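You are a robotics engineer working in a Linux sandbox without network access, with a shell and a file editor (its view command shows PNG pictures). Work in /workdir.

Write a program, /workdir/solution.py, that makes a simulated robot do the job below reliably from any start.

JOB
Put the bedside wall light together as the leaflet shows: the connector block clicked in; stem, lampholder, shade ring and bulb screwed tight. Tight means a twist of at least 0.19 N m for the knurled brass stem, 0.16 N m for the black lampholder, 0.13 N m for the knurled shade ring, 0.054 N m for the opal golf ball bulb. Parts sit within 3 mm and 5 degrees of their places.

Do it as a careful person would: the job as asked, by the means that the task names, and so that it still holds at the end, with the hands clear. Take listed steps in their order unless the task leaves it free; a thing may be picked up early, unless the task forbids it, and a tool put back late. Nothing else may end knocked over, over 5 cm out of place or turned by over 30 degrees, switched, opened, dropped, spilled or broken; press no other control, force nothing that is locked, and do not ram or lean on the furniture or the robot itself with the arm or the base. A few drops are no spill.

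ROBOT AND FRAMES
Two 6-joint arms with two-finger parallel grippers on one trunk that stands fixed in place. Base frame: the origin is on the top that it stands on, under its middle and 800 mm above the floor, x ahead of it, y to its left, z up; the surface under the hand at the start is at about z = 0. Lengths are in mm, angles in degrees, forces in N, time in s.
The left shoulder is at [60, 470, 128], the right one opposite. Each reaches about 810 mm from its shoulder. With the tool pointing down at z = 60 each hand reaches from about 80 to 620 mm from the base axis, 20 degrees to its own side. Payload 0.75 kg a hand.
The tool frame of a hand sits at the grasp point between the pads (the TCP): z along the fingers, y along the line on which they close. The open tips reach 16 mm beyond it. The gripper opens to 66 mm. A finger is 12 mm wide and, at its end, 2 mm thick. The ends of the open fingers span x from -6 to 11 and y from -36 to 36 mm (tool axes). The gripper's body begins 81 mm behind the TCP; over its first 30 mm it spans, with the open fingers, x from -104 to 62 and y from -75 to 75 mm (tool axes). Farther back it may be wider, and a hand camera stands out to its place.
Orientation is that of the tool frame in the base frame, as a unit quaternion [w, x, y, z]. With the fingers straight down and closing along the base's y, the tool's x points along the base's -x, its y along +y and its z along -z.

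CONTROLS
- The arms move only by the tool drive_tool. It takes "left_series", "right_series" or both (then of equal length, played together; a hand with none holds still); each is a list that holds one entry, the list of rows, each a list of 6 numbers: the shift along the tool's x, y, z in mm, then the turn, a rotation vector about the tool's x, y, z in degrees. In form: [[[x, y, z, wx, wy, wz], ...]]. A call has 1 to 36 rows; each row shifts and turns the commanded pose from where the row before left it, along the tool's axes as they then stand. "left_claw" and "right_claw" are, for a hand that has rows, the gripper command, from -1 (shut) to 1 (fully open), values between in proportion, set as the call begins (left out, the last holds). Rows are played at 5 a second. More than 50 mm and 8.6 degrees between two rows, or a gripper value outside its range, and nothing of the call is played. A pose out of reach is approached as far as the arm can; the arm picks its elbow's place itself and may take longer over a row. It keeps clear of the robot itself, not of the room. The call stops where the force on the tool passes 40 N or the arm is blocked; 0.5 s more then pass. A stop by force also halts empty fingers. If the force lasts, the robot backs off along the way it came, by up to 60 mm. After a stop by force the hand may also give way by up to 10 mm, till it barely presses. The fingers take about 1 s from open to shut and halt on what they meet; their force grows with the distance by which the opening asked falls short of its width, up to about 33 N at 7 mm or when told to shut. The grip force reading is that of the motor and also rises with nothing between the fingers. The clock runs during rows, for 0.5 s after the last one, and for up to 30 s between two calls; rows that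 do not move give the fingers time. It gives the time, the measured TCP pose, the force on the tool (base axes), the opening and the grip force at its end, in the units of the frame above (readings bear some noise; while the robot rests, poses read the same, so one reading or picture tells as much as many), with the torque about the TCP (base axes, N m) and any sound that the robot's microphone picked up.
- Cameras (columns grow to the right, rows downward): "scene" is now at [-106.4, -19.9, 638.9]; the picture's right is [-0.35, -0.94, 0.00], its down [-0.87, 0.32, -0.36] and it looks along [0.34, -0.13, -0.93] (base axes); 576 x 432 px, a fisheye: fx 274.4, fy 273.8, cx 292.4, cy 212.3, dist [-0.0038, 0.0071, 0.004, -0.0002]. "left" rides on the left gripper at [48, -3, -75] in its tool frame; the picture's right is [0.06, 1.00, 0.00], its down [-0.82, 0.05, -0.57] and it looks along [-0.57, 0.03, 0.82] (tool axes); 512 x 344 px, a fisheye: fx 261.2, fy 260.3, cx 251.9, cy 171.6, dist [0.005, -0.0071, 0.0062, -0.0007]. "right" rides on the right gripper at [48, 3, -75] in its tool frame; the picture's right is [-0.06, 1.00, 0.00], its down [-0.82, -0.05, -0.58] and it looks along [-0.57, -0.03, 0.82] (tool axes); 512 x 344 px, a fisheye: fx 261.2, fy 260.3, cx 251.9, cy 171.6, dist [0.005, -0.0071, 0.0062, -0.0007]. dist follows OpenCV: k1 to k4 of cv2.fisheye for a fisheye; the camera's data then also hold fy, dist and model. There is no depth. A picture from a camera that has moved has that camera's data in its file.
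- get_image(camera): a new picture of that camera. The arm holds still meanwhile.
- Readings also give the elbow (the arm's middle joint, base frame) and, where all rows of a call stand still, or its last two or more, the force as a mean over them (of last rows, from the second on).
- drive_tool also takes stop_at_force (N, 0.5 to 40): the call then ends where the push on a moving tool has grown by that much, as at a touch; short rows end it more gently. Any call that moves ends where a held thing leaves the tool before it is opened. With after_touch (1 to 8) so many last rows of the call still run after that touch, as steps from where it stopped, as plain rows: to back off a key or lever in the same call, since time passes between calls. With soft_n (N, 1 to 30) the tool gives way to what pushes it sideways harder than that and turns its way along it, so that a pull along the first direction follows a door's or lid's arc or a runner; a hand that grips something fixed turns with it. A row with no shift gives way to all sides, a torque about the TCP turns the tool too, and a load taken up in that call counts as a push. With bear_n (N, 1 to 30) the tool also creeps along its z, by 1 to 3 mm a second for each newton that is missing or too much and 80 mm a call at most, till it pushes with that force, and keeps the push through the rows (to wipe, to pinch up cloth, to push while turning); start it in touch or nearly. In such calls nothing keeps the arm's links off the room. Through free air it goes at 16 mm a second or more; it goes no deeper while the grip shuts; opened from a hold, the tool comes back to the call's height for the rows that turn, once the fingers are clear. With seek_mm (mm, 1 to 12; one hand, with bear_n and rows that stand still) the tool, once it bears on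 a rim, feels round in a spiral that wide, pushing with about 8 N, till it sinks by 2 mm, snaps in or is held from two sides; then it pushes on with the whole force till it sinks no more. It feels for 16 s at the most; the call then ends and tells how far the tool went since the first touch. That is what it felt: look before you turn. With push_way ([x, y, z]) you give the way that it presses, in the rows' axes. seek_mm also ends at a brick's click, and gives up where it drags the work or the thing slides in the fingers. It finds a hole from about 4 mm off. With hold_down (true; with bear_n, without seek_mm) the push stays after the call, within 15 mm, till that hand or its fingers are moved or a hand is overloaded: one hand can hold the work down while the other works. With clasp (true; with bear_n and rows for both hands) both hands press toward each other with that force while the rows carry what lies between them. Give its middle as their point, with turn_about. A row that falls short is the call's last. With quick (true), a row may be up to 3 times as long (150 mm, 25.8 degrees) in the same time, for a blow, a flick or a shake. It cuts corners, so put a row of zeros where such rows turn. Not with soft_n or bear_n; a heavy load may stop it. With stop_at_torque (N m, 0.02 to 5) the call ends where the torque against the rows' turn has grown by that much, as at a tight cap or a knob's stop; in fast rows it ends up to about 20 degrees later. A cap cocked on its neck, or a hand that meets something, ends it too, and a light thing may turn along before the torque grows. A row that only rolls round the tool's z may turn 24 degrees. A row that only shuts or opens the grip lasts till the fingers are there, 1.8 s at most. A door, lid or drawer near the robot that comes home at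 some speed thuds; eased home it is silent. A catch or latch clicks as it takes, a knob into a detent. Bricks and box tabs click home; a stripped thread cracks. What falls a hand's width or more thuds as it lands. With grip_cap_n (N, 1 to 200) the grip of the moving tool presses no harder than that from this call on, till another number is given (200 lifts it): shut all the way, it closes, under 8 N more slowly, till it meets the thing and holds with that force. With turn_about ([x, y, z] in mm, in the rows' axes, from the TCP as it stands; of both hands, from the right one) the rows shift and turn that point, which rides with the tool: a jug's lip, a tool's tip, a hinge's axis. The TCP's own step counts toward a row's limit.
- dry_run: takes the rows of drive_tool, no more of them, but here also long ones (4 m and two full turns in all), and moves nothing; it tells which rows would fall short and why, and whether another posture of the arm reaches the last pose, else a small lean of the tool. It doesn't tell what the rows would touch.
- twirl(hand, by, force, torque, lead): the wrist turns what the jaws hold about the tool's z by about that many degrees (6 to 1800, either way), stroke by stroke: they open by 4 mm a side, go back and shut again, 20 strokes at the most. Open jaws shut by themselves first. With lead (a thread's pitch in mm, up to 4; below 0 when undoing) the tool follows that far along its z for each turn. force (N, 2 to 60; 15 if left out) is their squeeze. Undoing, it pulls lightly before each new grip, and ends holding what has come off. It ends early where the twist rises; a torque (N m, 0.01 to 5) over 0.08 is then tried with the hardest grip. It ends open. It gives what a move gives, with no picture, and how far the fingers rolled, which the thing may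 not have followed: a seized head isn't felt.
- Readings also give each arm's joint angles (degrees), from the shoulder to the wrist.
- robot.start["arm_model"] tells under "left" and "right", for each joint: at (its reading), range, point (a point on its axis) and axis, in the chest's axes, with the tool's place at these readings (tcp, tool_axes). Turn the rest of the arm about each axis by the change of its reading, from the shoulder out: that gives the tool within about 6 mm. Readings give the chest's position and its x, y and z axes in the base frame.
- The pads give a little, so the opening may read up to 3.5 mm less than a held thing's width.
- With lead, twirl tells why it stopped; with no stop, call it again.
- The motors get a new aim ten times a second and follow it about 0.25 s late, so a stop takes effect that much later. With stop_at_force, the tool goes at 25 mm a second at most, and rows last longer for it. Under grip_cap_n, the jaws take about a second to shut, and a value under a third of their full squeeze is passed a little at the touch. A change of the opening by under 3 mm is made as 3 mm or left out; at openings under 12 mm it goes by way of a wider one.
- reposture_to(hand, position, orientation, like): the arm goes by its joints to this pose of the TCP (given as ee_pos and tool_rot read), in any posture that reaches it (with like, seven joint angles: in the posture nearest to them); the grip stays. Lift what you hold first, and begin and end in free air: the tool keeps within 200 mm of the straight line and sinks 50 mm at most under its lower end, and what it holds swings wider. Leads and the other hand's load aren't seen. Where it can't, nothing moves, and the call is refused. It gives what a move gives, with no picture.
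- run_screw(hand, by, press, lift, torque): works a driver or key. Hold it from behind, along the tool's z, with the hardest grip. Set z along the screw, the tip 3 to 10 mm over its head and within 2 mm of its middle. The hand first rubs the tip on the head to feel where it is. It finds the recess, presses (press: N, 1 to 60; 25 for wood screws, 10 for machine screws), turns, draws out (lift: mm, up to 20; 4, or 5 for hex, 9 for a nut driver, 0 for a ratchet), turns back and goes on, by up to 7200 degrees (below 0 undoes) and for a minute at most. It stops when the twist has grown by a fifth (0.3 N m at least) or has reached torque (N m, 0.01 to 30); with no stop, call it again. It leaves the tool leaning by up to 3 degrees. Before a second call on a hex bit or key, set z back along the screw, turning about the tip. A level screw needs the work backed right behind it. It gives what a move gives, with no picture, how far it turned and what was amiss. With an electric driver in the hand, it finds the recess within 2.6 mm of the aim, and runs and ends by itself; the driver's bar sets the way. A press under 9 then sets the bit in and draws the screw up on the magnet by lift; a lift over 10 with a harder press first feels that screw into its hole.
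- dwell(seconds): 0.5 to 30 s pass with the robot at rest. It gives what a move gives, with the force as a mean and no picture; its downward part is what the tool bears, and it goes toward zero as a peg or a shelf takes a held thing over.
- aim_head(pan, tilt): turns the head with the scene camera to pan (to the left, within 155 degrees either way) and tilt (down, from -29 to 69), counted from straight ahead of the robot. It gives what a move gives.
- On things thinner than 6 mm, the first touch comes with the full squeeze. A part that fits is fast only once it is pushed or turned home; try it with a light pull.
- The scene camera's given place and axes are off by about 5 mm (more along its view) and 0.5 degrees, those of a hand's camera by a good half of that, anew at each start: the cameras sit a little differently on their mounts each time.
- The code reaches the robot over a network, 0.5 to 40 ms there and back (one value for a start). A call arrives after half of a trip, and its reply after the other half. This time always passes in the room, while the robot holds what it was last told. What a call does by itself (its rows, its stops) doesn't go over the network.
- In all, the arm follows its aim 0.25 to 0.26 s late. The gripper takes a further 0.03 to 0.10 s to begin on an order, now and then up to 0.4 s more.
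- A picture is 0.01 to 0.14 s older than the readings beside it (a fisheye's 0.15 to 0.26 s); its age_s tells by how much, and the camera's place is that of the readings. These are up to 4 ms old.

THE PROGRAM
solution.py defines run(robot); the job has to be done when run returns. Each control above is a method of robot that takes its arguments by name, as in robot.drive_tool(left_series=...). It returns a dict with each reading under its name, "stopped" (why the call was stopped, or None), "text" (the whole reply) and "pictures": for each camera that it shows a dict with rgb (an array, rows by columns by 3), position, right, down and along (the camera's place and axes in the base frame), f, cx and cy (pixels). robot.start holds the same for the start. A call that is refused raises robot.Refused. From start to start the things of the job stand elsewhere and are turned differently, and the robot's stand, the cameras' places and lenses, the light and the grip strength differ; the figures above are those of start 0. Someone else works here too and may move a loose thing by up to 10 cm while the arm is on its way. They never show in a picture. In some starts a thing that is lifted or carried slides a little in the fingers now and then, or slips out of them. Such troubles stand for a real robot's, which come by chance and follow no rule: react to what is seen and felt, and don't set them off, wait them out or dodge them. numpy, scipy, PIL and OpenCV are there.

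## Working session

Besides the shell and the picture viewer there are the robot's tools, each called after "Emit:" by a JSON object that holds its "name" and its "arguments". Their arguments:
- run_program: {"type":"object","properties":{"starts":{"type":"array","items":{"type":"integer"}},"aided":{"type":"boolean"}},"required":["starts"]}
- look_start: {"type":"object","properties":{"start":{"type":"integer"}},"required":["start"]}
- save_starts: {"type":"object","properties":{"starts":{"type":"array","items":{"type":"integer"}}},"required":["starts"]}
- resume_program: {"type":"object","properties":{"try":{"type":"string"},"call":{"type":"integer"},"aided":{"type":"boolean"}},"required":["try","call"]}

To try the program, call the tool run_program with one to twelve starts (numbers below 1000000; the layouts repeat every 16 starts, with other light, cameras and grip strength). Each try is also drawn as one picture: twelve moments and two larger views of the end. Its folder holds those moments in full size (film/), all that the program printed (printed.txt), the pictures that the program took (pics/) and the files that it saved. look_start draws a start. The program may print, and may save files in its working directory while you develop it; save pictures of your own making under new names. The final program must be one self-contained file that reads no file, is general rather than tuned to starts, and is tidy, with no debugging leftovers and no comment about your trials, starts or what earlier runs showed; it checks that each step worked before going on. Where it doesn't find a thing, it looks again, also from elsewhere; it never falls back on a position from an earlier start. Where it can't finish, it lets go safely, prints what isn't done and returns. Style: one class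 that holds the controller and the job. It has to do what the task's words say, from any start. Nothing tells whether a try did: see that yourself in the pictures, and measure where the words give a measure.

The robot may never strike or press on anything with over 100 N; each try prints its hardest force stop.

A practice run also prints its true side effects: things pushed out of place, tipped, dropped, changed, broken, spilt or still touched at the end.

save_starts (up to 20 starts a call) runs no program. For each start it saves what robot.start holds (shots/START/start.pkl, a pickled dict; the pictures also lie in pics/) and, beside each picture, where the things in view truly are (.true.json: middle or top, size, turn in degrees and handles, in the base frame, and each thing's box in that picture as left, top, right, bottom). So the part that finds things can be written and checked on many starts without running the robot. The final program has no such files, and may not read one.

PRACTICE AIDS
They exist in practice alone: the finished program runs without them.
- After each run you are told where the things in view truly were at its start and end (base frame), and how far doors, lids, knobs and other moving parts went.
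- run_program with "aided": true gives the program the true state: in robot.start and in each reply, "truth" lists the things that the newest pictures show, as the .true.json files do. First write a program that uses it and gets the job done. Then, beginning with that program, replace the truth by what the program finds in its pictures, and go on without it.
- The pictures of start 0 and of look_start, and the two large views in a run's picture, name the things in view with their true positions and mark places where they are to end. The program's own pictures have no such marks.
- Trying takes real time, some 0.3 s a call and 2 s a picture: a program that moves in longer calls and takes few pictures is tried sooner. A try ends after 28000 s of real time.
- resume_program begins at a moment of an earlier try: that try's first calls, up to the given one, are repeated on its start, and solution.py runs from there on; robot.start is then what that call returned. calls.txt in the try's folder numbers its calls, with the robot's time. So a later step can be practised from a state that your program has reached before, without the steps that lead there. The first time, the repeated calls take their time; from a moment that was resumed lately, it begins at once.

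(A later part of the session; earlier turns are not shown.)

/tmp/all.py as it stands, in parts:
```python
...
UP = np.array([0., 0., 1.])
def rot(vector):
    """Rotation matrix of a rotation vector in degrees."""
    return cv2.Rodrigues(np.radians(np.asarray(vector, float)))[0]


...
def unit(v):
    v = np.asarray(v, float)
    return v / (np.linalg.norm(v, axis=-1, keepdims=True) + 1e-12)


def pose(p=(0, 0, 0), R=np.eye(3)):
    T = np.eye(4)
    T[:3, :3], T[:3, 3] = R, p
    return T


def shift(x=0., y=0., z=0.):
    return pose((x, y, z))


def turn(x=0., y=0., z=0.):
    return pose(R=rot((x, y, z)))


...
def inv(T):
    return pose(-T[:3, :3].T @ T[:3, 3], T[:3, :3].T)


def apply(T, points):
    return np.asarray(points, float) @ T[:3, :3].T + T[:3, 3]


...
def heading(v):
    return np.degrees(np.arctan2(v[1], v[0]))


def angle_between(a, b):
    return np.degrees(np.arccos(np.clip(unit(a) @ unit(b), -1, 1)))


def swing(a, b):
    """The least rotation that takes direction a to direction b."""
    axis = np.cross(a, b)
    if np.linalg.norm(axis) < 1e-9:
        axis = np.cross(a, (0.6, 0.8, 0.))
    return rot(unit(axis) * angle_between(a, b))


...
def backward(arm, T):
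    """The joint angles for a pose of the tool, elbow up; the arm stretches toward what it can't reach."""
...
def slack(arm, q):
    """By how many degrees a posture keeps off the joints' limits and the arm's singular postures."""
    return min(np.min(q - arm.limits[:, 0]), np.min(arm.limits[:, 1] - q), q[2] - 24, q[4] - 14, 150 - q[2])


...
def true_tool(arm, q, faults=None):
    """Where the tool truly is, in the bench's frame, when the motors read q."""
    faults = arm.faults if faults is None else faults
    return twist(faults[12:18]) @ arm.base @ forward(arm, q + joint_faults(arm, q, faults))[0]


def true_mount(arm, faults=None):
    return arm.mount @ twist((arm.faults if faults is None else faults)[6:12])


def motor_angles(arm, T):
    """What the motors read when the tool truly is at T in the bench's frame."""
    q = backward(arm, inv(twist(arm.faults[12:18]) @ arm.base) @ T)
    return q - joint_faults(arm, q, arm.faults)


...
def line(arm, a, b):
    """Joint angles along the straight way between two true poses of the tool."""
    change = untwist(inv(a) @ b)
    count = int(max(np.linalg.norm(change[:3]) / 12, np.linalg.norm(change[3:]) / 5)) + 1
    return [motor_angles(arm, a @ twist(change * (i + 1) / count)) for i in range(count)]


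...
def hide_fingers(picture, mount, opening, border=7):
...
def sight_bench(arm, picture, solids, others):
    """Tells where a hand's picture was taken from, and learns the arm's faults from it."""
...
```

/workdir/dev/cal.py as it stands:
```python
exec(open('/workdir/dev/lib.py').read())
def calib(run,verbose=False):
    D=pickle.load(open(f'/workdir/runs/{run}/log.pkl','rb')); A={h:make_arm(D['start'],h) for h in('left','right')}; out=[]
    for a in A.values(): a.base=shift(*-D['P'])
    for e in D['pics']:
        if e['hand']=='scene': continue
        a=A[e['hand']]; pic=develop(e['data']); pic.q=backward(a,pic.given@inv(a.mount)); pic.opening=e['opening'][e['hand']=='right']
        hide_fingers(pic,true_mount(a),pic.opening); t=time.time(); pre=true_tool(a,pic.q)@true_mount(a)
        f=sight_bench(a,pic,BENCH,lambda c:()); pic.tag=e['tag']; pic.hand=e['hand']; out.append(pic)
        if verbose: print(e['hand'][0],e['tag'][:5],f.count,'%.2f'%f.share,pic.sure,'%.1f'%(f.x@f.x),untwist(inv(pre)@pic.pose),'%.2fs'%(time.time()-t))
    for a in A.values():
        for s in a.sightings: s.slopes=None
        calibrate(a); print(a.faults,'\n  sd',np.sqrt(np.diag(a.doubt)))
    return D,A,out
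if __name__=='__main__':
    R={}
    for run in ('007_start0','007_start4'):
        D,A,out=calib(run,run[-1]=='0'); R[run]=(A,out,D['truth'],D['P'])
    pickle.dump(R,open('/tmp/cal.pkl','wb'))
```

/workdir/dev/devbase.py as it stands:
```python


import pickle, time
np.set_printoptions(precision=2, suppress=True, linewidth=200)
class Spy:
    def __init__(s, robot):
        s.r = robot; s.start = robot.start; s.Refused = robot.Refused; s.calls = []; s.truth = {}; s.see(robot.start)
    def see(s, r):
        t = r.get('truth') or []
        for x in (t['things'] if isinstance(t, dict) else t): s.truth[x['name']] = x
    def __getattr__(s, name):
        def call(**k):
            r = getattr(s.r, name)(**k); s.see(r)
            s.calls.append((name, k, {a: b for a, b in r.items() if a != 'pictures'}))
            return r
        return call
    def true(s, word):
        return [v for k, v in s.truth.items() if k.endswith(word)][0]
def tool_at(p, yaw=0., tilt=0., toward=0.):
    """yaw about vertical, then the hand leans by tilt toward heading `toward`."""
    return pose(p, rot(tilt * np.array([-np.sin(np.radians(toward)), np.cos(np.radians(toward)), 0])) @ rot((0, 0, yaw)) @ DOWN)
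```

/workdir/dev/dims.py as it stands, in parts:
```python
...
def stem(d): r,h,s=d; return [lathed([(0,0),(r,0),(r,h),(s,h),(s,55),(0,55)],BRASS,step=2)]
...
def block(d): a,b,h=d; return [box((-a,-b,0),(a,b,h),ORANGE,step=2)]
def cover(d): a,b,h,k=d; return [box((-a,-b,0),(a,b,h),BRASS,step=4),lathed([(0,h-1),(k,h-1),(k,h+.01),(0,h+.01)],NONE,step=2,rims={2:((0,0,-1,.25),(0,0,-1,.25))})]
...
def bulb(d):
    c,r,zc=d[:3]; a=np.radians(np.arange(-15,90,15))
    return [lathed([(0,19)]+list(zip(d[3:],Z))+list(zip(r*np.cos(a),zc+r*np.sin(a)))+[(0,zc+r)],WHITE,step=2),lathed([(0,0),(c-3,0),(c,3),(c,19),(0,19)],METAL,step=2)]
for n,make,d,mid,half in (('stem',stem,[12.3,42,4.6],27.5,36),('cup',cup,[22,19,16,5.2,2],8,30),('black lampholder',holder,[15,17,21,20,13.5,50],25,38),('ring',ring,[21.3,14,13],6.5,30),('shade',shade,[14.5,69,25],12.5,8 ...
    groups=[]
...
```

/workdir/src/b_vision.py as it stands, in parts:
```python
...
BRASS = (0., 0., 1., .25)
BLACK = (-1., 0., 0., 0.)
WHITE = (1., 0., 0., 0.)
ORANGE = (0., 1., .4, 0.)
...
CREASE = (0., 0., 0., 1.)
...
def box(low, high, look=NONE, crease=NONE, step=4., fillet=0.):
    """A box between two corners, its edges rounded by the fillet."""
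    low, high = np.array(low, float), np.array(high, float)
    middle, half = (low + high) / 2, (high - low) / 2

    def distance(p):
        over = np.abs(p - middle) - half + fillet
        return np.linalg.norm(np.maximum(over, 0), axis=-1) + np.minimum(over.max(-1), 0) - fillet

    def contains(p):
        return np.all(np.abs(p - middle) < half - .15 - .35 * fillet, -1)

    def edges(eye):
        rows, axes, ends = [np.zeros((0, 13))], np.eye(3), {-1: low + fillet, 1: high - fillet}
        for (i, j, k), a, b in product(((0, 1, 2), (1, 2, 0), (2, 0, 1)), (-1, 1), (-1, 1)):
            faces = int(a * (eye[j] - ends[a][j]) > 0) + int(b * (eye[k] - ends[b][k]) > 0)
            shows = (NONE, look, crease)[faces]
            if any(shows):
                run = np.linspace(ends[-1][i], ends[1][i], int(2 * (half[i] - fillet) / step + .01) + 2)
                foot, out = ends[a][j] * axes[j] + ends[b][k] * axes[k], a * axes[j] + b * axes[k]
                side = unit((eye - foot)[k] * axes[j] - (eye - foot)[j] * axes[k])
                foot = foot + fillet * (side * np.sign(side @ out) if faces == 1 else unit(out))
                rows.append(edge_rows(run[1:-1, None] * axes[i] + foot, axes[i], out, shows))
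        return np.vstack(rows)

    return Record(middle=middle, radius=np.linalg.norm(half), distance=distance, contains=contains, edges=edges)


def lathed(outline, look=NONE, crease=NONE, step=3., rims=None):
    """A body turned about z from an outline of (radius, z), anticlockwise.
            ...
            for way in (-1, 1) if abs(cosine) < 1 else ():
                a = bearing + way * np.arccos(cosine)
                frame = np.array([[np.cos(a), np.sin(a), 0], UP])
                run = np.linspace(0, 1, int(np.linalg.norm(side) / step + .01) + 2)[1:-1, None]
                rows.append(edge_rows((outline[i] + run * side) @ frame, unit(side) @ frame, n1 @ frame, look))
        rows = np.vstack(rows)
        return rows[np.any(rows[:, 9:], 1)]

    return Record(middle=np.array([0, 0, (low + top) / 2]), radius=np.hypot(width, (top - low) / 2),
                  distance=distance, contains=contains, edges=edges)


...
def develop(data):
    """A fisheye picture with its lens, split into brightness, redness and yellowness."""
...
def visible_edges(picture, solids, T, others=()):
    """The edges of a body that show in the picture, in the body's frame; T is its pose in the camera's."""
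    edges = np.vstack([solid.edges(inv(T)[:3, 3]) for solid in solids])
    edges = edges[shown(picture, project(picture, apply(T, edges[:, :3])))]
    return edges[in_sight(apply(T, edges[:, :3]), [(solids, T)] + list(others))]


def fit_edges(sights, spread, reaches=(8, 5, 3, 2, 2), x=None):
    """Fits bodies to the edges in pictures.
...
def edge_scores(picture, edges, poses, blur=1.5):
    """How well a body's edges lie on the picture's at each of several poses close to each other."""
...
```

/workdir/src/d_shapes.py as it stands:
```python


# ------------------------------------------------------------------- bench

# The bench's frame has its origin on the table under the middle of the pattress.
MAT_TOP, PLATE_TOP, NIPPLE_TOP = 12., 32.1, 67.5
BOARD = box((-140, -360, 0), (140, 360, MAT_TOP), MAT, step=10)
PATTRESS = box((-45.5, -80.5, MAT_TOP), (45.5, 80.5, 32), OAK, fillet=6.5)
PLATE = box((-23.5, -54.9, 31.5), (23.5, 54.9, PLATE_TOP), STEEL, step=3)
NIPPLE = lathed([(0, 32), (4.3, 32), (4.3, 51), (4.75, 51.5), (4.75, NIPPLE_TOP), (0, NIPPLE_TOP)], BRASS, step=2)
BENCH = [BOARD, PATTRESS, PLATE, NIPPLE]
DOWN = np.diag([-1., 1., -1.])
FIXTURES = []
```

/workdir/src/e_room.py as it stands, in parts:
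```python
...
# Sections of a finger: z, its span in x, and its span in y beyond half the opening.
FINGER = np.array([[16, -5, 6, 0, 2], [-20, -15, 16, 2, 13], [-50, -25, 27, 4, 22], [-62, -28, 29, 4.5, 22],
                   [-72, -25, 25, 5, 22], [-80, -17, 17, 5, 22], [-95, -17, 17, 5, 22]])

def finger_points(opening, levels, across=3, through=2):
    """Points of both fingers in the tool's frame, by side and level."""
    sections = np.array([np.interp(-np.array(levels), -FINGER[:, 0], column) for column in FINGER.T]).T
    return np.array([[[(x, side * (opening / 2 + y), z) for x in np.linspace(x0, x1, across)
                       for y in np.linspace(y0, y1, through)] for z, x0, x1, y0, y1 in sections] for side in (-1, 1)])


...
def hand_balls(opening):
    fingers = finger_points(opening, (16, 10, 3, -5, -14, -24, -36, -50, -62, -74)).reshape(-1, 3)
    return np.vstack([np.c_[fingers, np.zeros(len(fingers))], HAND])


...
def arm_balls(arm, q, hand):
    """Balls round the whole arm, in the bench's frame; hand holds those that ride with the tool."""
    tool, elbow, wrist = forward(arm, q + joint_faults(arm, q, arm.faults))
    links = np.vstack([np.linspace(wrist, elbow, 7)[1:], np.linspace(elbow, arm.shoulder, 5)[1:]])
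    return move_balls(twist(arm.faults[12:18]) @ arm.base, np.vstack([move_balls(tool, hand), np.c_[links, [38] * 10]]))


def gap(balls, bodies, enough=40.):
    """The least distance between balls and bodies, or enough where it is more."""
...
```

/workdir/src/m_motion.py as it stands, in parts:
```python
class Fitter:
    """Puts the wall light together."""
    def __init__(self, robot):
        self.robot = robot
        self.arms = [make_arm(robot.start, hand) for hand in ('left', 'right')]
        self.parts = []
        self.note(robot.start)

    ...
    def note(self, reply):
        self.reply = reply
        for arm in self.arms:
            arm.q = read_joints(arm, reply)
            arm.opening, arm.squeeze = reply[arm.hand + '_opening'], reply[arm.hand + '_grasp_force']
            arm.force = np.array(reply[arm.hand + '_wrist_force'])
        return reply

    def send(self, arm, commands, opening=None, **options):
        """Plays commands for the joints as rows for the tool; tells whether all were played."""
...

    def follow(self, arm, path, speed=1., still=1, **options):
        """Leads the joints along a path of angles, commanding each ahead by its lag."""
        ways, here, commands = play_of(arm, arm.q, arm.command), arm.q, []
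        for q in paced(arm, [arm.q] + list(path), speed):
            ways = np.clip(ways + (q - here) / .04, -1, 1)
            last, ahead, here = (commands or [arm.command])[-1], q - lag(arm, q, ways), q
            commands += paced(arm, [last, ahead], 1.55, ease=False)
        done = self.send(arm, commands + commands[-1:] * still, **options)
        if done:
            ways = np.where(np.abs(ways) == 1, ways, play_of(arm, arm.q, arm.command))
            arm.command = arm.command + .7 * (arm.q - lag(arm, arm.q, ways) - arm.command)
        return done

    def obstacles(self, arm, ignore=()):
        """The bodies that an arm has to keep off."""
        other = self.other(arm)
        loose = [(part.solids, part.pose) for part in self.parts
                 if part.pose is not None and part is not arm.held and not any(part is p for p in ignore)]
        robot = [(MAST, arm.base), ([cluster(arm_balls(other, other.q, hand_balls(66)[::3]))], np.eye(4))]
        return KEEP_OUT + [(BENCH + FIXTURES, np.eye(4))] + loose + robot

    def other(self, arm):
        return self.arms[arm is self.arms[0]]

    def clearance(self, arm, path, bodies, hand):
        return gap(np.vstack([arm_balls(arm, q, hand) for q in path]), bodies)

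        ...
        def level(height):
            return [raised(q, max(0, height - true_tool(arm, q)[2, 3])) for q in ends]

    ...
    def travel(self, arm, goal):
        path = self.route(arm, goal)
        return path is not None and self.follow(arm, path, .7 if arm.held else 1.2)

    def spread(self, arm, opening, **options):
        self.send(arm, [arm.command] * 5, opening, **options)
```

View /tmp/a.png

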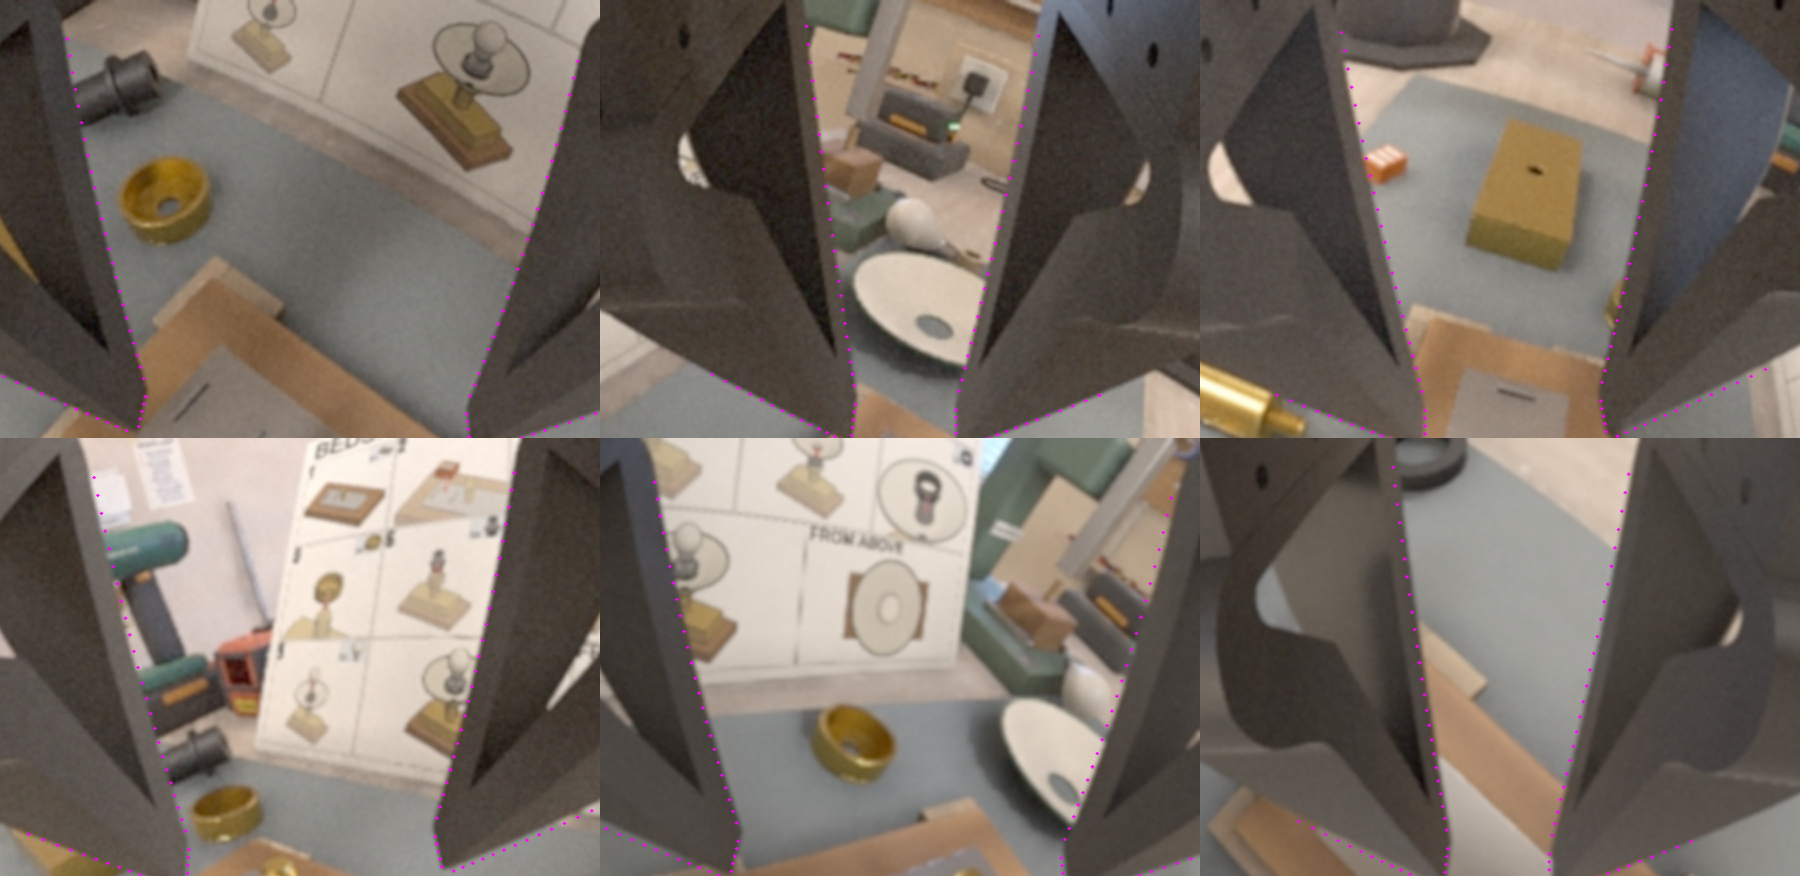

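```bash
cd /workdir
python3 - <<'E'
s=open('/workdir/src/e_room.py').read()
a=s.index('FINGER = '); b=s.index('def finger_points')
s=s[:a]+'''FINGER = np.array([[17, -1.5, 9, 0, 2], [-20, -16, 17, 3, 16], [-50, -27, 27, 5, 26], [-62, -29, 29, 6, 26],
                   [-72, -25, 25, 6, 26], [-80, -17, 17, 6, 26], [-95, -17, 17, 6, 26]])


'''+s[b:]
s=s.replace("(16, 10, 3,","(16.5, 10, 3,")
open('/workdir/src/e_room.py','w').write(s)
s=open('/workdir/src/b_vision.py').read()
s=s.replace("BLACK = (-1., 0., 0., 0.)","BLACK = (-1., 2., 0., 0.)\nMETAL = (0., .5, 0., .6)\nHOLE = (0., 0., -1., .25)")
s=s.replace("""    return Record(middle=middle, radius=np.linalg.norm(half), distance=distance, contains=contains, edges=edges)""",
"""    grid = np.array(list(product(*(np.linspace(a, b, min(int((b - a) / 10), 12) + 2) for a, b in zip(low, high)))))
    return Record(middle=middle, radius=np.linalg.norm(half), distance=distance, contains=contains, edges=edges,
                  skin=grid[np.any((grid == low) | (grid == high), 1)])""")
s=s.replace("""    return Record(middle=np.array([0, 0, (low + top) / 2]), radius=np.hypot(width, (top - low) / 2),
                  distance=distance, contains=contains, edges=edges)""",
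"""    skin = [(r * np.cos(a), r * np.sin(a), z) for corner, side in zip(outline, sides) if corner[0] + side[0] / 2 > 0
            for r, z in np.linspace(corner, corner + side, int(np.linalg.norm(side) / 12) + 1, endpoint=False)
            for a in np.linspace(0, 2 * np.pi, 4 * int(r / 8) + 4, endpoint=False)]
    return Record(middle=np.array([0, 0, (low + top) / 2]), radius=np.hypot(width, (top - low) / 2),
                  distance=distance, contains=contains, edges=edges, skin=np.array(skin))""")
open('/workdir/src/b_vision.py','w').write(s)
s=open('/workdir/src/d_shapes.py').read()
s=s[:s.index('FIXTURES')]+'''
# The corner blocks round the pattress, and the wooden stand for the bulb.
FIXTURES = [box((-56, -91, MAT_TOP), (56, 91, 23)), box((37, -343, MAT_TOP), (63, -317, 28), fillet=5)]


# ------------------------------------------------------------------- parts

def pinches(width, heights, tilts, spin=0.):
    """Holds across a part's middle: from above at tilt 0, else tilted about the line of the jaws."""
    return [Record(tool=shift(z=height) @ turn(z=spin) @ turn(y=tilt) @ pose(R=DOWN) @ shift(-2, 0, -10),
                   width=width, tilt=abs(tilt), cost=abs(tilt) / 15 + rank)
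            for rank, height in enumerate(heights) for tilt in sorted({t * way for t in tilts for way in (-1, 1)})]


def make_part(name, solids, seat, holds, rests, spins=24, squeeze=200, **more):
    """A part's own frame has its origin in the middle of its foot, and z upward when it is fitted."""
    skin = np.vstack([solid.skin for solid in solids])
    return Record(name=name, solids=solids, seat=seat, holds=holds, rests=rests, squeeze=squeeze,
                  spins=[turn(z=360 * i / spins) for i in range(spins)], balls=np.c_[skin, np.zeros(len(skin))],
                  middle=UP * skin[:, 2].max() / 2, pose=None, fitted=False, **more)


def make_parts():
    """The parts in the leaflet's order."""
    arc = np.radians(np.arange(-15, 90, 15))
    globe = [(0, 19), (7.2, 19), (11, 24), (13.6, 30), (15.9, 36), (19.2, 42),
             *zip(22.6 * np.cos(arc), 54 + 22.6 * np.sin(arc)), (0, 76.6)]
    tilts = (0, 15, 30, 45, 60)
    rim = [Record(tool=shift(61, 0, 20.5) @ turn(y=tilt) @ turn(z=side) @ pose(R=DOWN) @ shift(-3, 0, -14),
                  width=2, tilt=tilt, cost=(60 - tilt) / 2) for tilt in (58, 55, 52) for side in (-90, 90)]
    return [
        make_part('connector block', [box((-12, -9, 0), (12, 9, 14), ORANGE, step=2)],
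                  shift(0, 34.2, PLATE_TOP) @ turn(z=90), pinches(18, (10, 12), tilts) + pinches(24, (11.5,), tilts, 90),
                  [(0, 0), (90, 0), (-90, 0), (0, 90), (0, -90), (180, 0)], spins=2),
        make_part('brass cover', [box((-59.8, -28, 0), (59.8, 28, 26), BRASS),
                                  lathed([(0, 25), (5.2, 25), (5.2, 26), (0, 26)], step=2, rims={2: (HOLE, HOLE)})],
                  shift(z=32) @ turn(z=90), pinches(56, (16,), tilts), [(0, 0)], spins=2),
        make_part('stem', [lathed([(0, 0), (12.1, 0), (12.1, 39.5), (4.15, 39.5), (4.15, 55), (0, 55)], BRASS, step=2)],
                  shift(z=58), pinches(24.5, (24,), (0, 15, 30, 40, 50, 60, 70)), [(0, 0), (0, 90)]),
        make_part('cup', [lathed([(5.8, .5), (21.7, .5), (21.7, 16), (18.9, 16), (18.9, 3), (5.8, 3)], BRASS, step=2,
                                 rims={3: (CREASE, CREASE)})],
                  shift(z=98), pinches(44, (10.5, 12.5), tilts), [(0, 0), (0, 180), (0, 90)]),
        make_part('lampholder', [lathed([(0, 0), (14.5, 0), (14.5, 17.8), (19.5, 17.8), (19.5, 21.1), (13.3, 21.1),
                                         (13.3, 50), (0, 50)], BLACK, step=2)],
                  shift(z=101), pinches(27, (34, 38), (0, 15, 30, 40, 50, 60, 70)), [(0, 0), (0, 102), (0, 75), (0, 180)]),
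        make_part('shade', [lathed([(15.4, 0), (24, 0), (70, 23), (68.1, 24.5), (24, 2), (15.4, 2)],
                                   rims={3: (WHITE, WHITE), 5: (WHITE, WHITE)})],
                  shift(z=122), rim, [(0, 0)]),
        make_part('shade ring', [lathed([(14.4, 1), (21.6, 1), (21.6, 12.9), (14.4, 12.9)], BLACK, step=2,
                                        rims={3: (BLACK, CREASE)})],
                  shift(z=124), pinches(43, (10, 12), tilts), [(0, 0), (0, 90)]),
        make_part('bulb', [lathed(globe, WHITE, step=2),
                           lathed([(0, 0), (3.3, 0), (6.3, 3), (6.3, 19), (0, 19)], METAL, step=2)],
                  shift(z=133), pinches(45, (54,), (0, 15, 30, 45, 55, 65, 75, 85)), [(0, 73)], squeeze=20)]


def resting(part, rest, yaw, x, y):
    """The part's pose when it lies in one of its rests with its middle over x, y."""
    T = shift(x, y) @ turn(z=yaw) @ turn(rest[0], rest[1]) @ shift(*-part.middle)
    ground = MAT_TOP * (abs(x) < 140 and abs(y) < 360) + 20 * (abs(x) < 45 and abs(y) < 80)
    return shift(z=ground - apply(T, part.balls[:, :3])[:, 2].min()) @ T


def nudged(part, T, x):
    """The pose T, shifted and turned about the part's middle along the outer frame's axes."""
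    middle = apply(T, part.middle)
    return pose(middle + x[:3], rot(x[3:6])) @ shift(*-middle) @ T


def squared(part, T):
    """The same pose of a round part, spun so that its y lies level."""
    if len(part.spins) == 2 or abs(T[2, 2]) > .995:
        return T
    return T @ turn(z=heading(-T[2, :2]))
'''
open('/workdir/src/d_shapes.py','w').write(s)
s=open('/workdir/src/m_motion.py').read()
s=s.replace("self.parts = []","self.parts = make_parts()")
s=s.replace("def follow(self, arm, path, speed=1., still=1, **options):","def follow(self, arm, path, speed=1., still=1, free=True, **options):").replace("        if done:\n","        if done and free:\n")
s+='''
    def settle(self, arm, goal, within=.7, tries=6, point=(0, 0, 0)):
        """Corrects the tool's pose till a point that rides with it is where the goal has it."""
        for _ in range(tries):
            miss = apply(self.tool(arm), point) - apply(goal, point)
            if np.linalg.norm(miss * (1, 1, .6)) < within:
                break
            self.follow(arm, [motor_angles(arm, goal)], .5)

    def tool(self, arm):
        return true_tool(arm, arm.q)

    def slide(self, arm, goal, speed=.3, **options):
        return self.follow(arm, line(arm, self.tool(arm), goal), speed, **options)
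'''
open('/workdir/src/m_motion.py','w').write(s)
E
cat > src/n_look.py <<'E'

    # -------------------------------------------------------------- seeing

    def bodies_seen(self, camera, but=None):
        """The parts that may hide something, in a camera's frame."""
        return [(part.solids, inv(camera) @ part.pose) for part in self.parts
                if part.pose is not None and part is not but]

    def snap(self, arm):
        """A picture from a hand, with the place that it was taken from."""
        picture = develop(self.robot.get_image(camera=arm.hand)['pictures'][arm.hand])
        picture.q = backward(arm, picture.given @ inv(arm.mount))
        hide_fingers(picture, true_mount(arm), arm.opening)
        if arm.held:
            arm.held.pose = true_tool(arm, picture.q) @ arm.grip
        sight_bench(arm, picture, BENCH, self.bodies_seen)
        return picture

    def viewpoint(self, arm, point, distance, yaws=None, tilts=(0, 15, 30, 45)):
        """The handiest free posture in which the hand's camera sees the point clear of the fingers."""
        home = heading(apply(arm.base, arm.shoulder) - point)
        hand, bodies, choices = hand_balls(66), self.obstacles(arm), []
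        for yaw, tilt in product(range(-180, 180, 30) if yaws is None else yaws, tilts):
            T = turn(z=home) @ turn(y=tilt) @ turn(z=yaw - home) @ pose(R=DOWN)
            T[:3, 3] = point - apply(T @ arm.mount, distance * unit((0, -.35, 1)))
            q = motor_angles(arm, T)
            if slack(arm, q) > 3:
                choices.append((tilt / 10 + abs(q[5] - arm.q[5]) / 60 + abs(q[3]) / 40, len(choices), q))
        return next((q for _, _, q in sorted(choices) if self.clearance(arm, [q], bodies, hand) > 15), None)

    def learn_arm(self, arm):
        """Looks at the pattress from several sides, which tells how the arm differs from its readings."""
        for yaw, tilts in ((0, (15, 30)), (-70, (0, 10, 20)), (70, (30, 40)), (140, (10, 25)), (30, (45, 35)),
                           (90, (0, 10, 20))):
            q = self.viewpoint(arm, np.array([0, 0, PLATE_TOP]), 190, [-arm.side * yaw], tilts)
            if q is not None and self.travel(arm, q):
                self.snap(arm)

    def fit_part(self, part, picture, T, spread, reaches=(5, 3, 2, 2)):
        view = inv(picture.pose)
        fit = fit_edges([(picture, part.solids, lambda x: view @ nudged(part, T, x),
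                          self.bodies_seen(picture.pose, part) + [([PATTRESS], view)])], spread, reaches)
        fit.pose = squared(part, nudged(part, T, fit.x))
        return fit

    def measure_held(self, arm):
        """Finds how the held part sits in the fingers; tells whether it does."""
        part, picture = arm.held, self.snap(arm)
        view = inv(true_mount(arm))
        fit = fit_edges([(picture, part.solids, lambda x: view @ nudged(part, arm.grip, x), ())],
                        (2, 1, 2, 2, 4, 2), (6, 4, 3, 2, 2))
        arm.grip = nudged(part, arm.grip, fit.x)
        part.pose = self.tool(arm) @ arm.grip
        return fit
E
cat > src/o_handle.py <<'E'

    # ------------------------------------------------------------ handling

    def reach_cost(self, arm, part, T, hold, rise):
        """How awkward it is to have the hand on the part at T; None where that can't be done."""
        tool = T @ hold.tool
        if tool[2, 2] > .1:
            return None
        poses = [tool, tool @ shift(z=-BACK), shift(z=rise) @ tool, tool @ shift(z=-BACK / 2)]
        path = []
        for p in poses:
            path.append(motor_angles(arm, p))
            if slack(arm, path[-1]) < 1 or abs(path[-1][3]) > 100 or np.abs(path[-1] - path[0]).max() > 40:
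                return None
        bodies = self.obstacles(arm, [part])
        balls = np.array([arm_balls(arm, q, hand_balls(min(hold.width + GAPE, 66))) for q in path])
        tips = np.linalg.norm(balls[0, :, :3] - tool[:3, 3], axis=1) < 28
        near, far = gap(np.vstack(balls[:, tips]), bodies, 8), gap(np.vstack(balls[:, ~tips]), bodies, 20)
        if near < 1.5 or far < 3:
            return None
        least = min(slack(arm, q) for q in path)
        return (8 - near) / 6 + (20 - far) / 6 + max(0, 15 - least) / 4 + abs(path[0][3]) / 45 + abs(path[0][5]) / 120

    def best_hold(self, arm, part, T, hold, rise):
        costs = [(self.reach_cost(arm, part, T @ spin, hold, rise), i) for i, spin in enumerate(part.spins)]
        cost, i = min(((c, i) for c, i in costs if c is not None), default=(None, 0))
        return cost, T @ part.spins[i]

    def plan(self, part, source, target, holds, rise):
        """The best arm and hold to take a part from one pose to another, or None."""
        best = None
        for arm, hold in product(self.arms, sorted(holds, key=lambda h: h.cost)):
            if best and hold.cost > best.cost:
                continue
            take, start = self.best_hold(arm, part, source, hold, 30)
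            put, end = self.best_hold(arm, part, target, hold, rise) if take is not None else (None, None)
            if put is not None and (best is None or take + put + hold.cost < best.cost):
                best = Record(arm=arm, hold=hold, start=start, end=end, cost=take + put + hold.cost)
        return best

    def pick(self, part, plan):
        arm, hold = plan.arm, plan.hold
        self.travel(arm, motor_angles(arm, plan.start @ hold.tool @ shift(z=-BACK)))
        fit = self.fit_part(part, self.snap(arm), part.pose, (4, 4, 1, 2, 2, 6))
        part.pose = fit.pose
        start = min((fit.pose @ spin for spin in part.spins), key=lambda T: np.linalg.norm(T - plan.start))
        if len(part.spins) > 2:
            start = pose(start[:3, 3], swing(plan.start[:3, 2], start[:3, 2]) @ plan.start[:3, :3])
        tool = start @ hold.tool
        self.spread(arm, min(hold.width + GAPE, 66))
        self.slide(arm, tool @ shift(z=-22))
        self.settle(arm, tool @ shift(z=-22), 1.2)
        self.slide(arm, shift(z=.7) @ tool, .15)
        self.settle(arm, tool, 1., 3)
        self.send(arm, [arm.command] * 8, 0, grip_cap_n=part.squeeze)
        arm.held, arm.grip = part, inv(self.tool(arm)) @ start
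        self.slide(arm, shift(z=30) @ self.tool(arm), .25)
        return fit

    def hover(self, arm, T, within=.5):
        """Brings the held part to a pose."""
        self.settle(arm, T @ inv(arm.grip), within, 8, arm.grip[:3, 3])

    def let_go(self, arm, width):
        part = arm.held
        part.pose = self.tool(arm) @ arm.grip
        self.spread(arm, min(width + GAPE, 66), grip_cap_n=200)
        arm.held = None
        self.slide(arm, self.tool(arm) @ shift(z=-BACK))
        self.spread(arm, 66)
E
cat >> src/e_room.py <<'E'

BACK, GAPE = 45., 16.
E
cat >> dev/devbase.py <<'E'
WORD = {'brass cover': 'cover', 'lampholder': 'black lampholder', 'shade ring': 'ring', 'shade': 'dish shade'}
class Dev(Fitter):
    def __init__(s, robot):
        s.spy = Spy(robot); Fitter.__init__(s, s.spy); s.pics = []; s.t0 = time.time(); s.out = open('log.txt', 'w')
        s.P = np.array(s.spy.true('pattress')['centre']) * (1, 1, 0) if s.spy.truth else None
    def say(s, *a): print('%.0f' % s.reply['time'], *a, file=s.out, flush=True)
    def true(s, part):
        t = s.spy.true(WORD.get(part.name, part.name)); return np.array(t['centre']) - s.P, t['yaw'], t['tilt']
    def snap(s, arm):
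        p = Fitter.snap(s, arm); s.pics.append(Record(n=len(s.spy.calls), hand=arm.hand, pose=p.pose, q=p.q, opening=arm.opening, mount=true_mount(arm), held=arm.held and arm.held.name, grip=arm.grip, poses={x.name: x.pose for x in s.parts}, truth=dict(s.spy.truth))); return p
    def state(s, arm, tag):
        r = s.reply; T = s.tool(arm); h = arm.hand; extra = ''
        if arm.held: H = T @ arm.grip; extra = 'part %s tilt %.1f' % (H[:3, 3], angle_between(H[:3, 2], UP))
        heard = [l for l in r['text'].split('\n') if not l.startswith(('left_', 'right_', 'time', 'chest', 'head', 'truth'))]
        s.say(tag, h[0], T[:3, 3], extra, 'o %.1f g %.0f' % (arm.opening, arm.squeeze), 'F', arm.force, 'Mz', r[h + '_moment'][2], ' '.join(heard)[:400])
    def boot(s):
        for a in s.arms: a.base = shift(*-s.P)
        for p in s.parts: s.guess(p)
        for a in s.arms: s.travel(a, s.home(a))
        for a in s.arms: s.learn_arm(a); s.travel(a, s.home(a)); s.say(a.hand, len(a.sightings), a.faults)
    def guess(s, p):
        c, yaw, tilt = s.true(p); p.pose = shift(*c) @ turn(z=yaw) @ turn(y=tilt) @ shift(*-p.middle)
    def locate(s, p):
        s.guess(p); c, yaw, tilt = s.true(p); a = s.arms[int(c[1] + s.P[1] < -20)]
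        s.travel(s.other(a), s.home(s.other(a))); s.travel(a, s.viewpoint(a, c, 170)); pic = s.snap(a); s.guess(p); c, yaw, tilt = s.true(p)
        if tilt > 3:
            C = [shift(*c) @ turn(z=h) @ turn(y=tilt) @ shift(*-p.middle) for h in range(0, 360, 8)]; V = inv(pic.pose)
            p.pose = max(C, key=lambda T: edge_scores(pic, visible_edges(pic, p.solids, V @ T), (V @ T)[None])[0])
        f = s.fit_part(p, pic, p.pose, (3, 3, 1, 2, 2, 6)); p.pose = f.pose; s.say('located', p.name, f.x, '%.2f' % f.share); return a
    def check(s, arm, p, tag=''):
        s.snap(arm); s.say('  truth', tag, p.name, *s.true(p))
    def save(s): pickle.dump(dict(pics=s.pics, calls=s.spy.calls, P=s.P), open('log.pkl', 'wb'))
    def carry(s, p, target, holds, rise):
        a = s.locate(p); t = time.process_time()
        for b in s.arms: s.travel(b, s.home(b)) if b is not a else 0
        plan = s.plan(p, p.pose, target, holds, rise); s.say('plan', p.name, plan and (plan.arm.hand, plan.hold.tilt, round(plan.cost, 1)), '%.1fs' % (time.process_time() - t))
        if plan.arm is not a: s.travel(a, s.home(a))
        a = plan.arm; f = s.pick(p, plan); s.state(a, 'picked %s %.2f' % (f.x, f.share))
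        f = s.measure_held(a); s.say('held', f.x, '%.2f %d' % (f.share, f.count), 'truth', *s.true(p), 'mine', apply(p.pose, p.middle))
        s.say('travel', s.travel(a, motor_angles(a, shift(z=rise) @ plan.end @ inv(a.grip))))
        f = s.measure_held(a); s.say('held', f.x, '%.2f %d' % (f.share, f.count), 'truth', *s.true(p), 'mine', apply(p.pose, p.middle))
        return a, plan
    def lower(s, a, T, **k): s.slide(a, T @ inv(a.grip), .1, free=False, still=2, **k)
E
cat > dev/x3.py <<'E'
def run(robot):
    f = Dev(robot)
    try:
        f.boot(); block, cover, stem = f.parts[:3]
        a, plan = f.carry(block, block.seat, block.holds, 42)
        f.slide(a, shift(z=8) @ plan.end @ inv(a.grip)); f.hover(a, shift(z=8) @ plan.end); f.state(a, 'hover'); f.check(a, block)
        f.lower(a, shift(z=-2) @ plan.end); f.state(a, 'down'); f.check(a, block)
        for n in (5, 10, 20, 30):
            f.send(a, [a.command] * 10, bear_n=n); f.state(a, 'bear %d' % n); f.check(a, block)
        f.let_go(a, 18); f.check(a, block)
        a, plan = f.carry(cover, cover.seat, cover.holds, 42)
        f.hover(a, shift(z=20) @ plan.end); f.state(a, 'hover'); f.check(a, cover)
        f.lower(a, shift(z=-2) @ plan.end); f.state(a, 'down'); f.check(a, cover)
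        f.let_go(a, 56); f.check(a, cover)
        a, plan = f.carry(stem, shift(-100, 60, 12), stem.holds, 25)
        f.hover(a, shift(z=6) @ plan.end); f.state(a, 'hover')
        f.lower(a, shift(z=-1) @ plan.end); f.state(a, 'down'); f.let_go(a, 25); f.check(a, stem)
        a, plan = f.carry(stem, stem.seat, [h for h in stem.holds if h.tilt == 0], 25)
        f.hover(a, shift(z=14) @ plan.end); f.state(a, 'hover'); f.check(a, stem)
        f.lower(a, shift(z=3) @ plan.end); f.state(a, 'down'); f.check(a, stem)
        for i in range(2):
            f.note(f.robot.twirl(hand=a.hand, by=720, force=20, torque=.25, lead=1.)); f.state(a, 'twirl'); f.check(a, stem)
    finally: f.save()
E
./b.sh dev/x3.py
```

```text
(no output)
```

Emit:
{"name": "run_program", "arguments": {"starts": [0], "aided": true}}

```text
start 0: the program ran to its end; ended at 339 s after 138 calls; force stops 0; side effects: none; picture: runs/008_start0/film.png
truly, at the start (base frame, mm): brass wall light cover middle [245.0, 200.0, 25.0], turned -90.0 degrees; brass lampholder cup middle [325.0, 123.0, 20.0], turned -23.0 degrees; enamel dish shade middle [305.0, -205.0, 25.0], turned -90.0 degrees; lever connector block middle [151.0, 187.0, 19.0], turned -117.0 degrees; knurled brass stem middle [154.0, 0.0, 25.0], turned -1.0 degrees; black lampholder middle [361.0, 205.0, 31.0], turned 139.0 degrees; knurled shade ring middle [261.0, -323.0, 19.0], turned -8.0 degrees; opal golf ball bulb middle [370.0, -323.0, 30.0], turned 170.0 degrees; arbor press ram middle [475.0, -330.0, 190.0], slid to -0.0 (shut 0.0, open 40.0); fluted dowel middle [475.0, -330.0, 82.0], slid to 0.0 (shut 0.0, open 25.0); arbor press lever middle [525.0, -378.0, 308.0], turned to -0.0 degrees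 (shut 0.0, open 100.0); oak wall light pattress middle [260.0, -10.0, 40.0], turned -90.0 degrees; dowel joint block middle [475.0, -330.0, 50.0], turned -90.0 degrees; wall kit board middle [260.0, -10.0, 14.0], turned -90.0 degrees; bedside wall light leaflet middle [524.0, 12.0, 133.0], turned -90.0 degrees; glue gun switch middle [250.0, -620.0, 149.0], turned to -8.0 degrees (shut -8.0, open 8.0)
truly, at the end (base frame, mm): brass wall light cover middle [260.0, -12.0, 43.0], turned -90.0 degrees; brass lampholder cup middle [325.0, 123.0, 20.0], turned -23.0 degrees; enamel dish shade middle [305.0, -205.0, 25.0], turned -90.0 degrees; knurled brass stem middle [261.0, -11.0, 88.0], turned -61.0 degrees; black lampholder middle [363.0, 208.0, 31.0], turned 97.0 degrees; knurled shade ring middle [261.0, -323.0, 19.0], turned -8.0 degrees; opal golf ball bulb middle [370.0, -323.0, 30.0], turned 170.0 degrees; oak wall light pattress middle [261.0, -11.0, 40.0], turned -90.0 degrees; wall kit board middle [260.0, -10.0, 14.0], turned -90.0 degrees; bedside wall light leaflet middle [524.0, 12.0, 133.0], turned -90.0 degrees; dowel joint block middle [475.0, -330.0, 50.0], turned -90.0 degrees; arbor press ram middle [475.0, -330.0, 190.0], slid to -0.0 (shut 0.0, open 40.0); laser level middle [529.0, 300.0, 43.0], turned -90.0 degrees; laser level switch middle [540.0, 300.0, 88.0], turned to -8.0 degrees (shut -8.0, open 8.0); glue gun middle [236.0, -596.0, 73.0], turned -150.0 degrees; drill driver chuck middle [337.0, 410.0, 208.0], turned to -0.0 degrees (shut 0.0, open 360.0)
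truly, parts that move: arbor press ram slides from 0 (shut) to 40 (open) mm: -0 at the start, -0 to -0 on the way, -0 at the end; fluted dowel slides from 0 (shut) to 25 (open) mm: 0 at the start, 0 to 0 on the way, 0 at the end; arbor press lever turns from 0 (shut) to 100 (open) degrees: -0 at the start, -0 to -0 on the way, -0 at the end; glue gun switch turns from -8 (shut) to 8 (open) degrees: -8 at the start, -8 to -8 on the way, -8 at the end; drill driver trigger slides from 0 (shut) to 8 (open) mm: -0 at the start, -0 to -0 on the way, -0 at the end; glue gun trigger slides from 0 (shut) to 12 (open) mm: -0 at the start, -0 to -0 on the way, -0 at the end; drill driver battery release button slides from 0 (shut) to 4 (open) mm: -0 at the start, -0 to -0 on the way, -0 at the end; laser level switch turns from -8 (shut) to 8 (open) degrees: -8 at the start, -8 to -8 on the way, -8 at the end
```

```bash
cd /workdir && cat runs/008_start0/log.txt | cut -c1-420
```

```text
35 left 6 [-0.08 -0.22 -0.28  1.51 -0.71 -5.6   2.32 -0.72 -2.53 -0.18 -0.09 -0.05 -0.91  2.37  0.27 -0.24  0.29  0.32  0.11  0.07]
64 right 6 [ 0.05 -0.16  0.11 -0.84  0.62  2.42  3.34 -1.44 -0.99  0.04  0.02 -0.    0.56  2.45  0.09  0.14  0.11  0.13  0.09  0.55]
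67 located connector block [ 0.11  0.09 -0.58 -1.09 -0.31  0.74] 0.97
68 plan connector block ('left', 0, np.float64(2.2)) 0.3s
82 picked [-0.24  0.68  0.63  0.11  0.02 -0.16] 0.93 l [-110.16  195.85   61.61] part [-109.47  196.71   41.73] tilt 1.0 o 16.7 g 33 F [ 0.6 -0.7 -4.9] Mz -0.01 left joints allow a turn about the tool's z of: [130.0, -210.0]
82 held [ 0.17 -0.09 -0.    0.1   0.22 -0.46] 0.96 23 truth [-109.  196.   49.] -116.0 0 mine [-109.48  196.63   48.16]
86 travel True
86 held [-0.02  0.06  0.62  0.14  0.23 -0.22] 0.95 22 truth [ 1. 34. 83.] -90.0 1 mine [ 0.96 34.3  81.98]
88 hover l [-0.07 32.6  60.75] part [-0.15 34.07 40.26] tilt 0.4 o 16.7 g 33 F [ 0.3 -1.6  3.1] Mz 0.02 left joints allow a turn about the tool's z of: [150.0, -190.0]
88   truth  connector block [ 0. 34. 48.] -90.0 1
90 down l [-0.04 32.69 52.56] part [ 0.   34.1  32.07] tilt 0.0 o 16.7 g 33 F [-2.4  3.4  6. ] Mz 0.04 left joints allow a turn about the tool's z of: [150.0, -190.0]
90   truth  connector block [ 0. 34. 40.] -90.0 0
92 bear 5 l [ 0.08 32.28 51.94] part [ 0.15 33.67 31.45] tilt 0.1 o 16.7 g 33 F [-0.5  1.1  8.3] Mz 0.03 left joints allow a turn about the tool's z of: [150.0, -190.0]
92   truth  connector block [ 0. 34. 40.] -90.0 0
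95 bear 10 l [ 0.2  32.07 51.57] part [ 0.29 33.43 31.08] tilt 0.2 o 16.7 g 33 F [-0.6  2.2 11. ] Mz 0.0 left joints allow a turn about the tool's z of: [150.0, -190.0]
95   truth  connector block [ 0. 33. 40.] -90.0 0
97 bear 20 l [ 0.69 31.53 50.49] part [ 0.88 32.71 29.99] tilt 0.7 o 16.7 g 34 F [-2.2  5.9 20.8] Mz -0.03 left joints allow a turn about the tool's z of: [150.0, -190.0] heard: snap
97   truth  connector block [ 0. 33. 39.] -90.0 0
100 bear 30 l [ 0.76 31.15 49.52] part [ 1.05 32.07 29.  ] tilt 1.5 o 17.1 g 33 F [-3.   8.4 31.9] Mz 0.02 left joints allow a turn about the tool's z of: [150.0, -190.0]
100   truth  connector block [ 0. 33. 39.] -90.0 0
106   truth  connector block [ 0. 33. 39.] -90.0 0
109 located brass cover [-0.3   1.04  0.57 -0.02 -0.13 -0.02] 0.96
110 plan brass cover ('left', 0, np.float64(3.9)) 0.1s
123 picked [ 0.19 -0.04 -0.24 -0.12  0.16 -0.02] 0.95 l [-16.11 209.99  66.01] part [-15.8  211.68  40.5 ] tilt 0.2 o 55.2 g 33 F [ 0.5 -0.5 -6.3] Mz -0.06 left joints allow a turn about the tool's z of: [140.0, -200.0]
123 held [ 0.94 -0.2  -0.02 -0.68 -0.09 -0.09] 0.74 69 truth [-16. 211.  53.] -90.0 0 mine [-16.15 212.81  53.57]
127 travel True
127 held [ 0.08 -0.02 -0.08  0.48  0.   -0.04] 0.83 69 truth [ 0. -2. 87.] -90.0 1 mine [ 0.54  0.26 87.4 ]
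132 hover l [ 0.05 -2.59 76.81] part [ 0.08  0.23 51.41] tilt 0.1 o 55.2 g 33 F [-0.3 -0.6 -6.4] Mz -0.01 left joints allow a turn about the tool's z of: [150.0, -190.0]
132   truth  brass cover [ 0. -2. 64.] -90.0 0
135 down l [-0.21 -2.34 56.22] part [-0.2   0.6  30.83] tilt 0.3 o 55.2 g 33 F [-2.   4.7  0. ] Mz -0.02 left joints allow a turn about the tool's z of: [150.0, -190.0]
135   truth  brass cover [-1. -2. 44.] -90.0 1
140   truth  brass cover [-1. -2. 43.] -90.0 0
143 located stem [ 0.32  0.49 -0.45 -0.01 -0.23 -3.03] 0.77
144 plan stem ('left', 60, np.float64(12.1)) 1.1s
160 picked [-0.36  0.33 -0.35  0.03  0.49 -0.08] 0.82 l [-102.68   12.68   59.66] part [-134.4    15.05   52.99] tilt 90.5 o 23.9 g 33 F [ 0.4 -2.5 -5.1] Mz 0.06 left joints allow a turn about the tool's z of: [240.0, -110.0]
160 held [ 0.24 -0.78 -0.35  0.19 -1.52 -0.33] 0.78 61 truth [-106.   12.   53.] 86.0 90 mine [-106.96   12.73   52.97]
171 travel True
171 held [ 0.04  0.07  0.24 -0.44 -0.5   0.71] 0.74 61 truth [-99.  60.  65.] 34.0 2 mine [-100.05   59.94   65.52]
176 hover l [-95.58  64.69  49.78] part [-100.32   60.13   17.62] tilt 0.1 o 23.9 g 33 F [ 3.6 -4.6 -4.1] Mz -0.03 left joints allow a turn about the tool's z of: [50.0, -300.0]
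178 down l [-96.    64.87  44.88] part [-100.79   60.28   12.73] tilt 0.1 o 23.9 g 33 F [-2.3  3.9  4.9] Mz 0.09 left joints allow a turn about the tool's z of: [40.0, -300.0]
184   truth  stem [-99.  61.  40.] 34.0 0
189 located stem [ 0.05  0.36 -0.18 -0.61  0.42  0.  ] 0.58
190 plan stem ('left', 0, np.float64(0.8)) 0.4s
209 picked [ 0.13 -0.11 -0.34  0.21  0.31 -0.04] 0.59 l [-97.37  59.77  72.17] part [-98.71  61.67  38.45] tilt 0.7 o 23.6 g 33 F [ 1.  -0.9 -5.4] Mz 0.0 left joints allow a turn about the tool's z of: [170.0, -180.0]
209 held [ 0.27  0.42  0.86 -0.52  1.35  0.01] 0.71 47 truth [-98.  61.  66.] 35.0 1 mine [-97.99  61.93  65.07]
212 travel True
212 held [-0.06 -0.08  0.29  1.14  0.74 -0.04] 0.64 48 truth [  0.   0. 112.] 46.0 1 mine [ -0.14  -0.21 111.26]
215 hover l [  0.62  -1.46 107.2 ] part [-0.27  0.31 72.25] tilt 0.1 o 23.6 g 33 F [ 1.7 -5.7 -3.4] Mz -0.01 left joints allow a turn about the tool's z of: [170.0, -170.0]
215   truth  stem [  0.   0. 101.] 45.0 2
217 down l [  0.7   -1.08 100.1 ] part [-0.13  0.57 65.14] tilt 0.2 o 23.6 g 33 F [-1.6  0.8  4.7] Mz 0.0 left joints allow a turn about the tool's z of: [170.0, -170.0]
217   truth  stem [ 0.  0. 94.] 46.0 2
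276 twirl l [ 0.65  0.06 81.3 ] part [ 5.39  0.08 46.62] tilt 4.5 o 66.0 g 0 F [-1.5  3.6  0.3] Mz 0.01 fingers rolled: 202.0 strokes: 4
276   truth  stem [ 1. -1. 89.] -150.0 0
339 twirl l [-1.1  -0.52 79.77] part [ 3.02 -2.9  45.1 ] tilt 4.6 o 66.0 g 0 F [ 2.8 -3.9  1.3] Mz 0.03 fingers rolled: 281.0 strokes: 5
339   truth  stem [ 1. -1. 88.] -61.0 0
```

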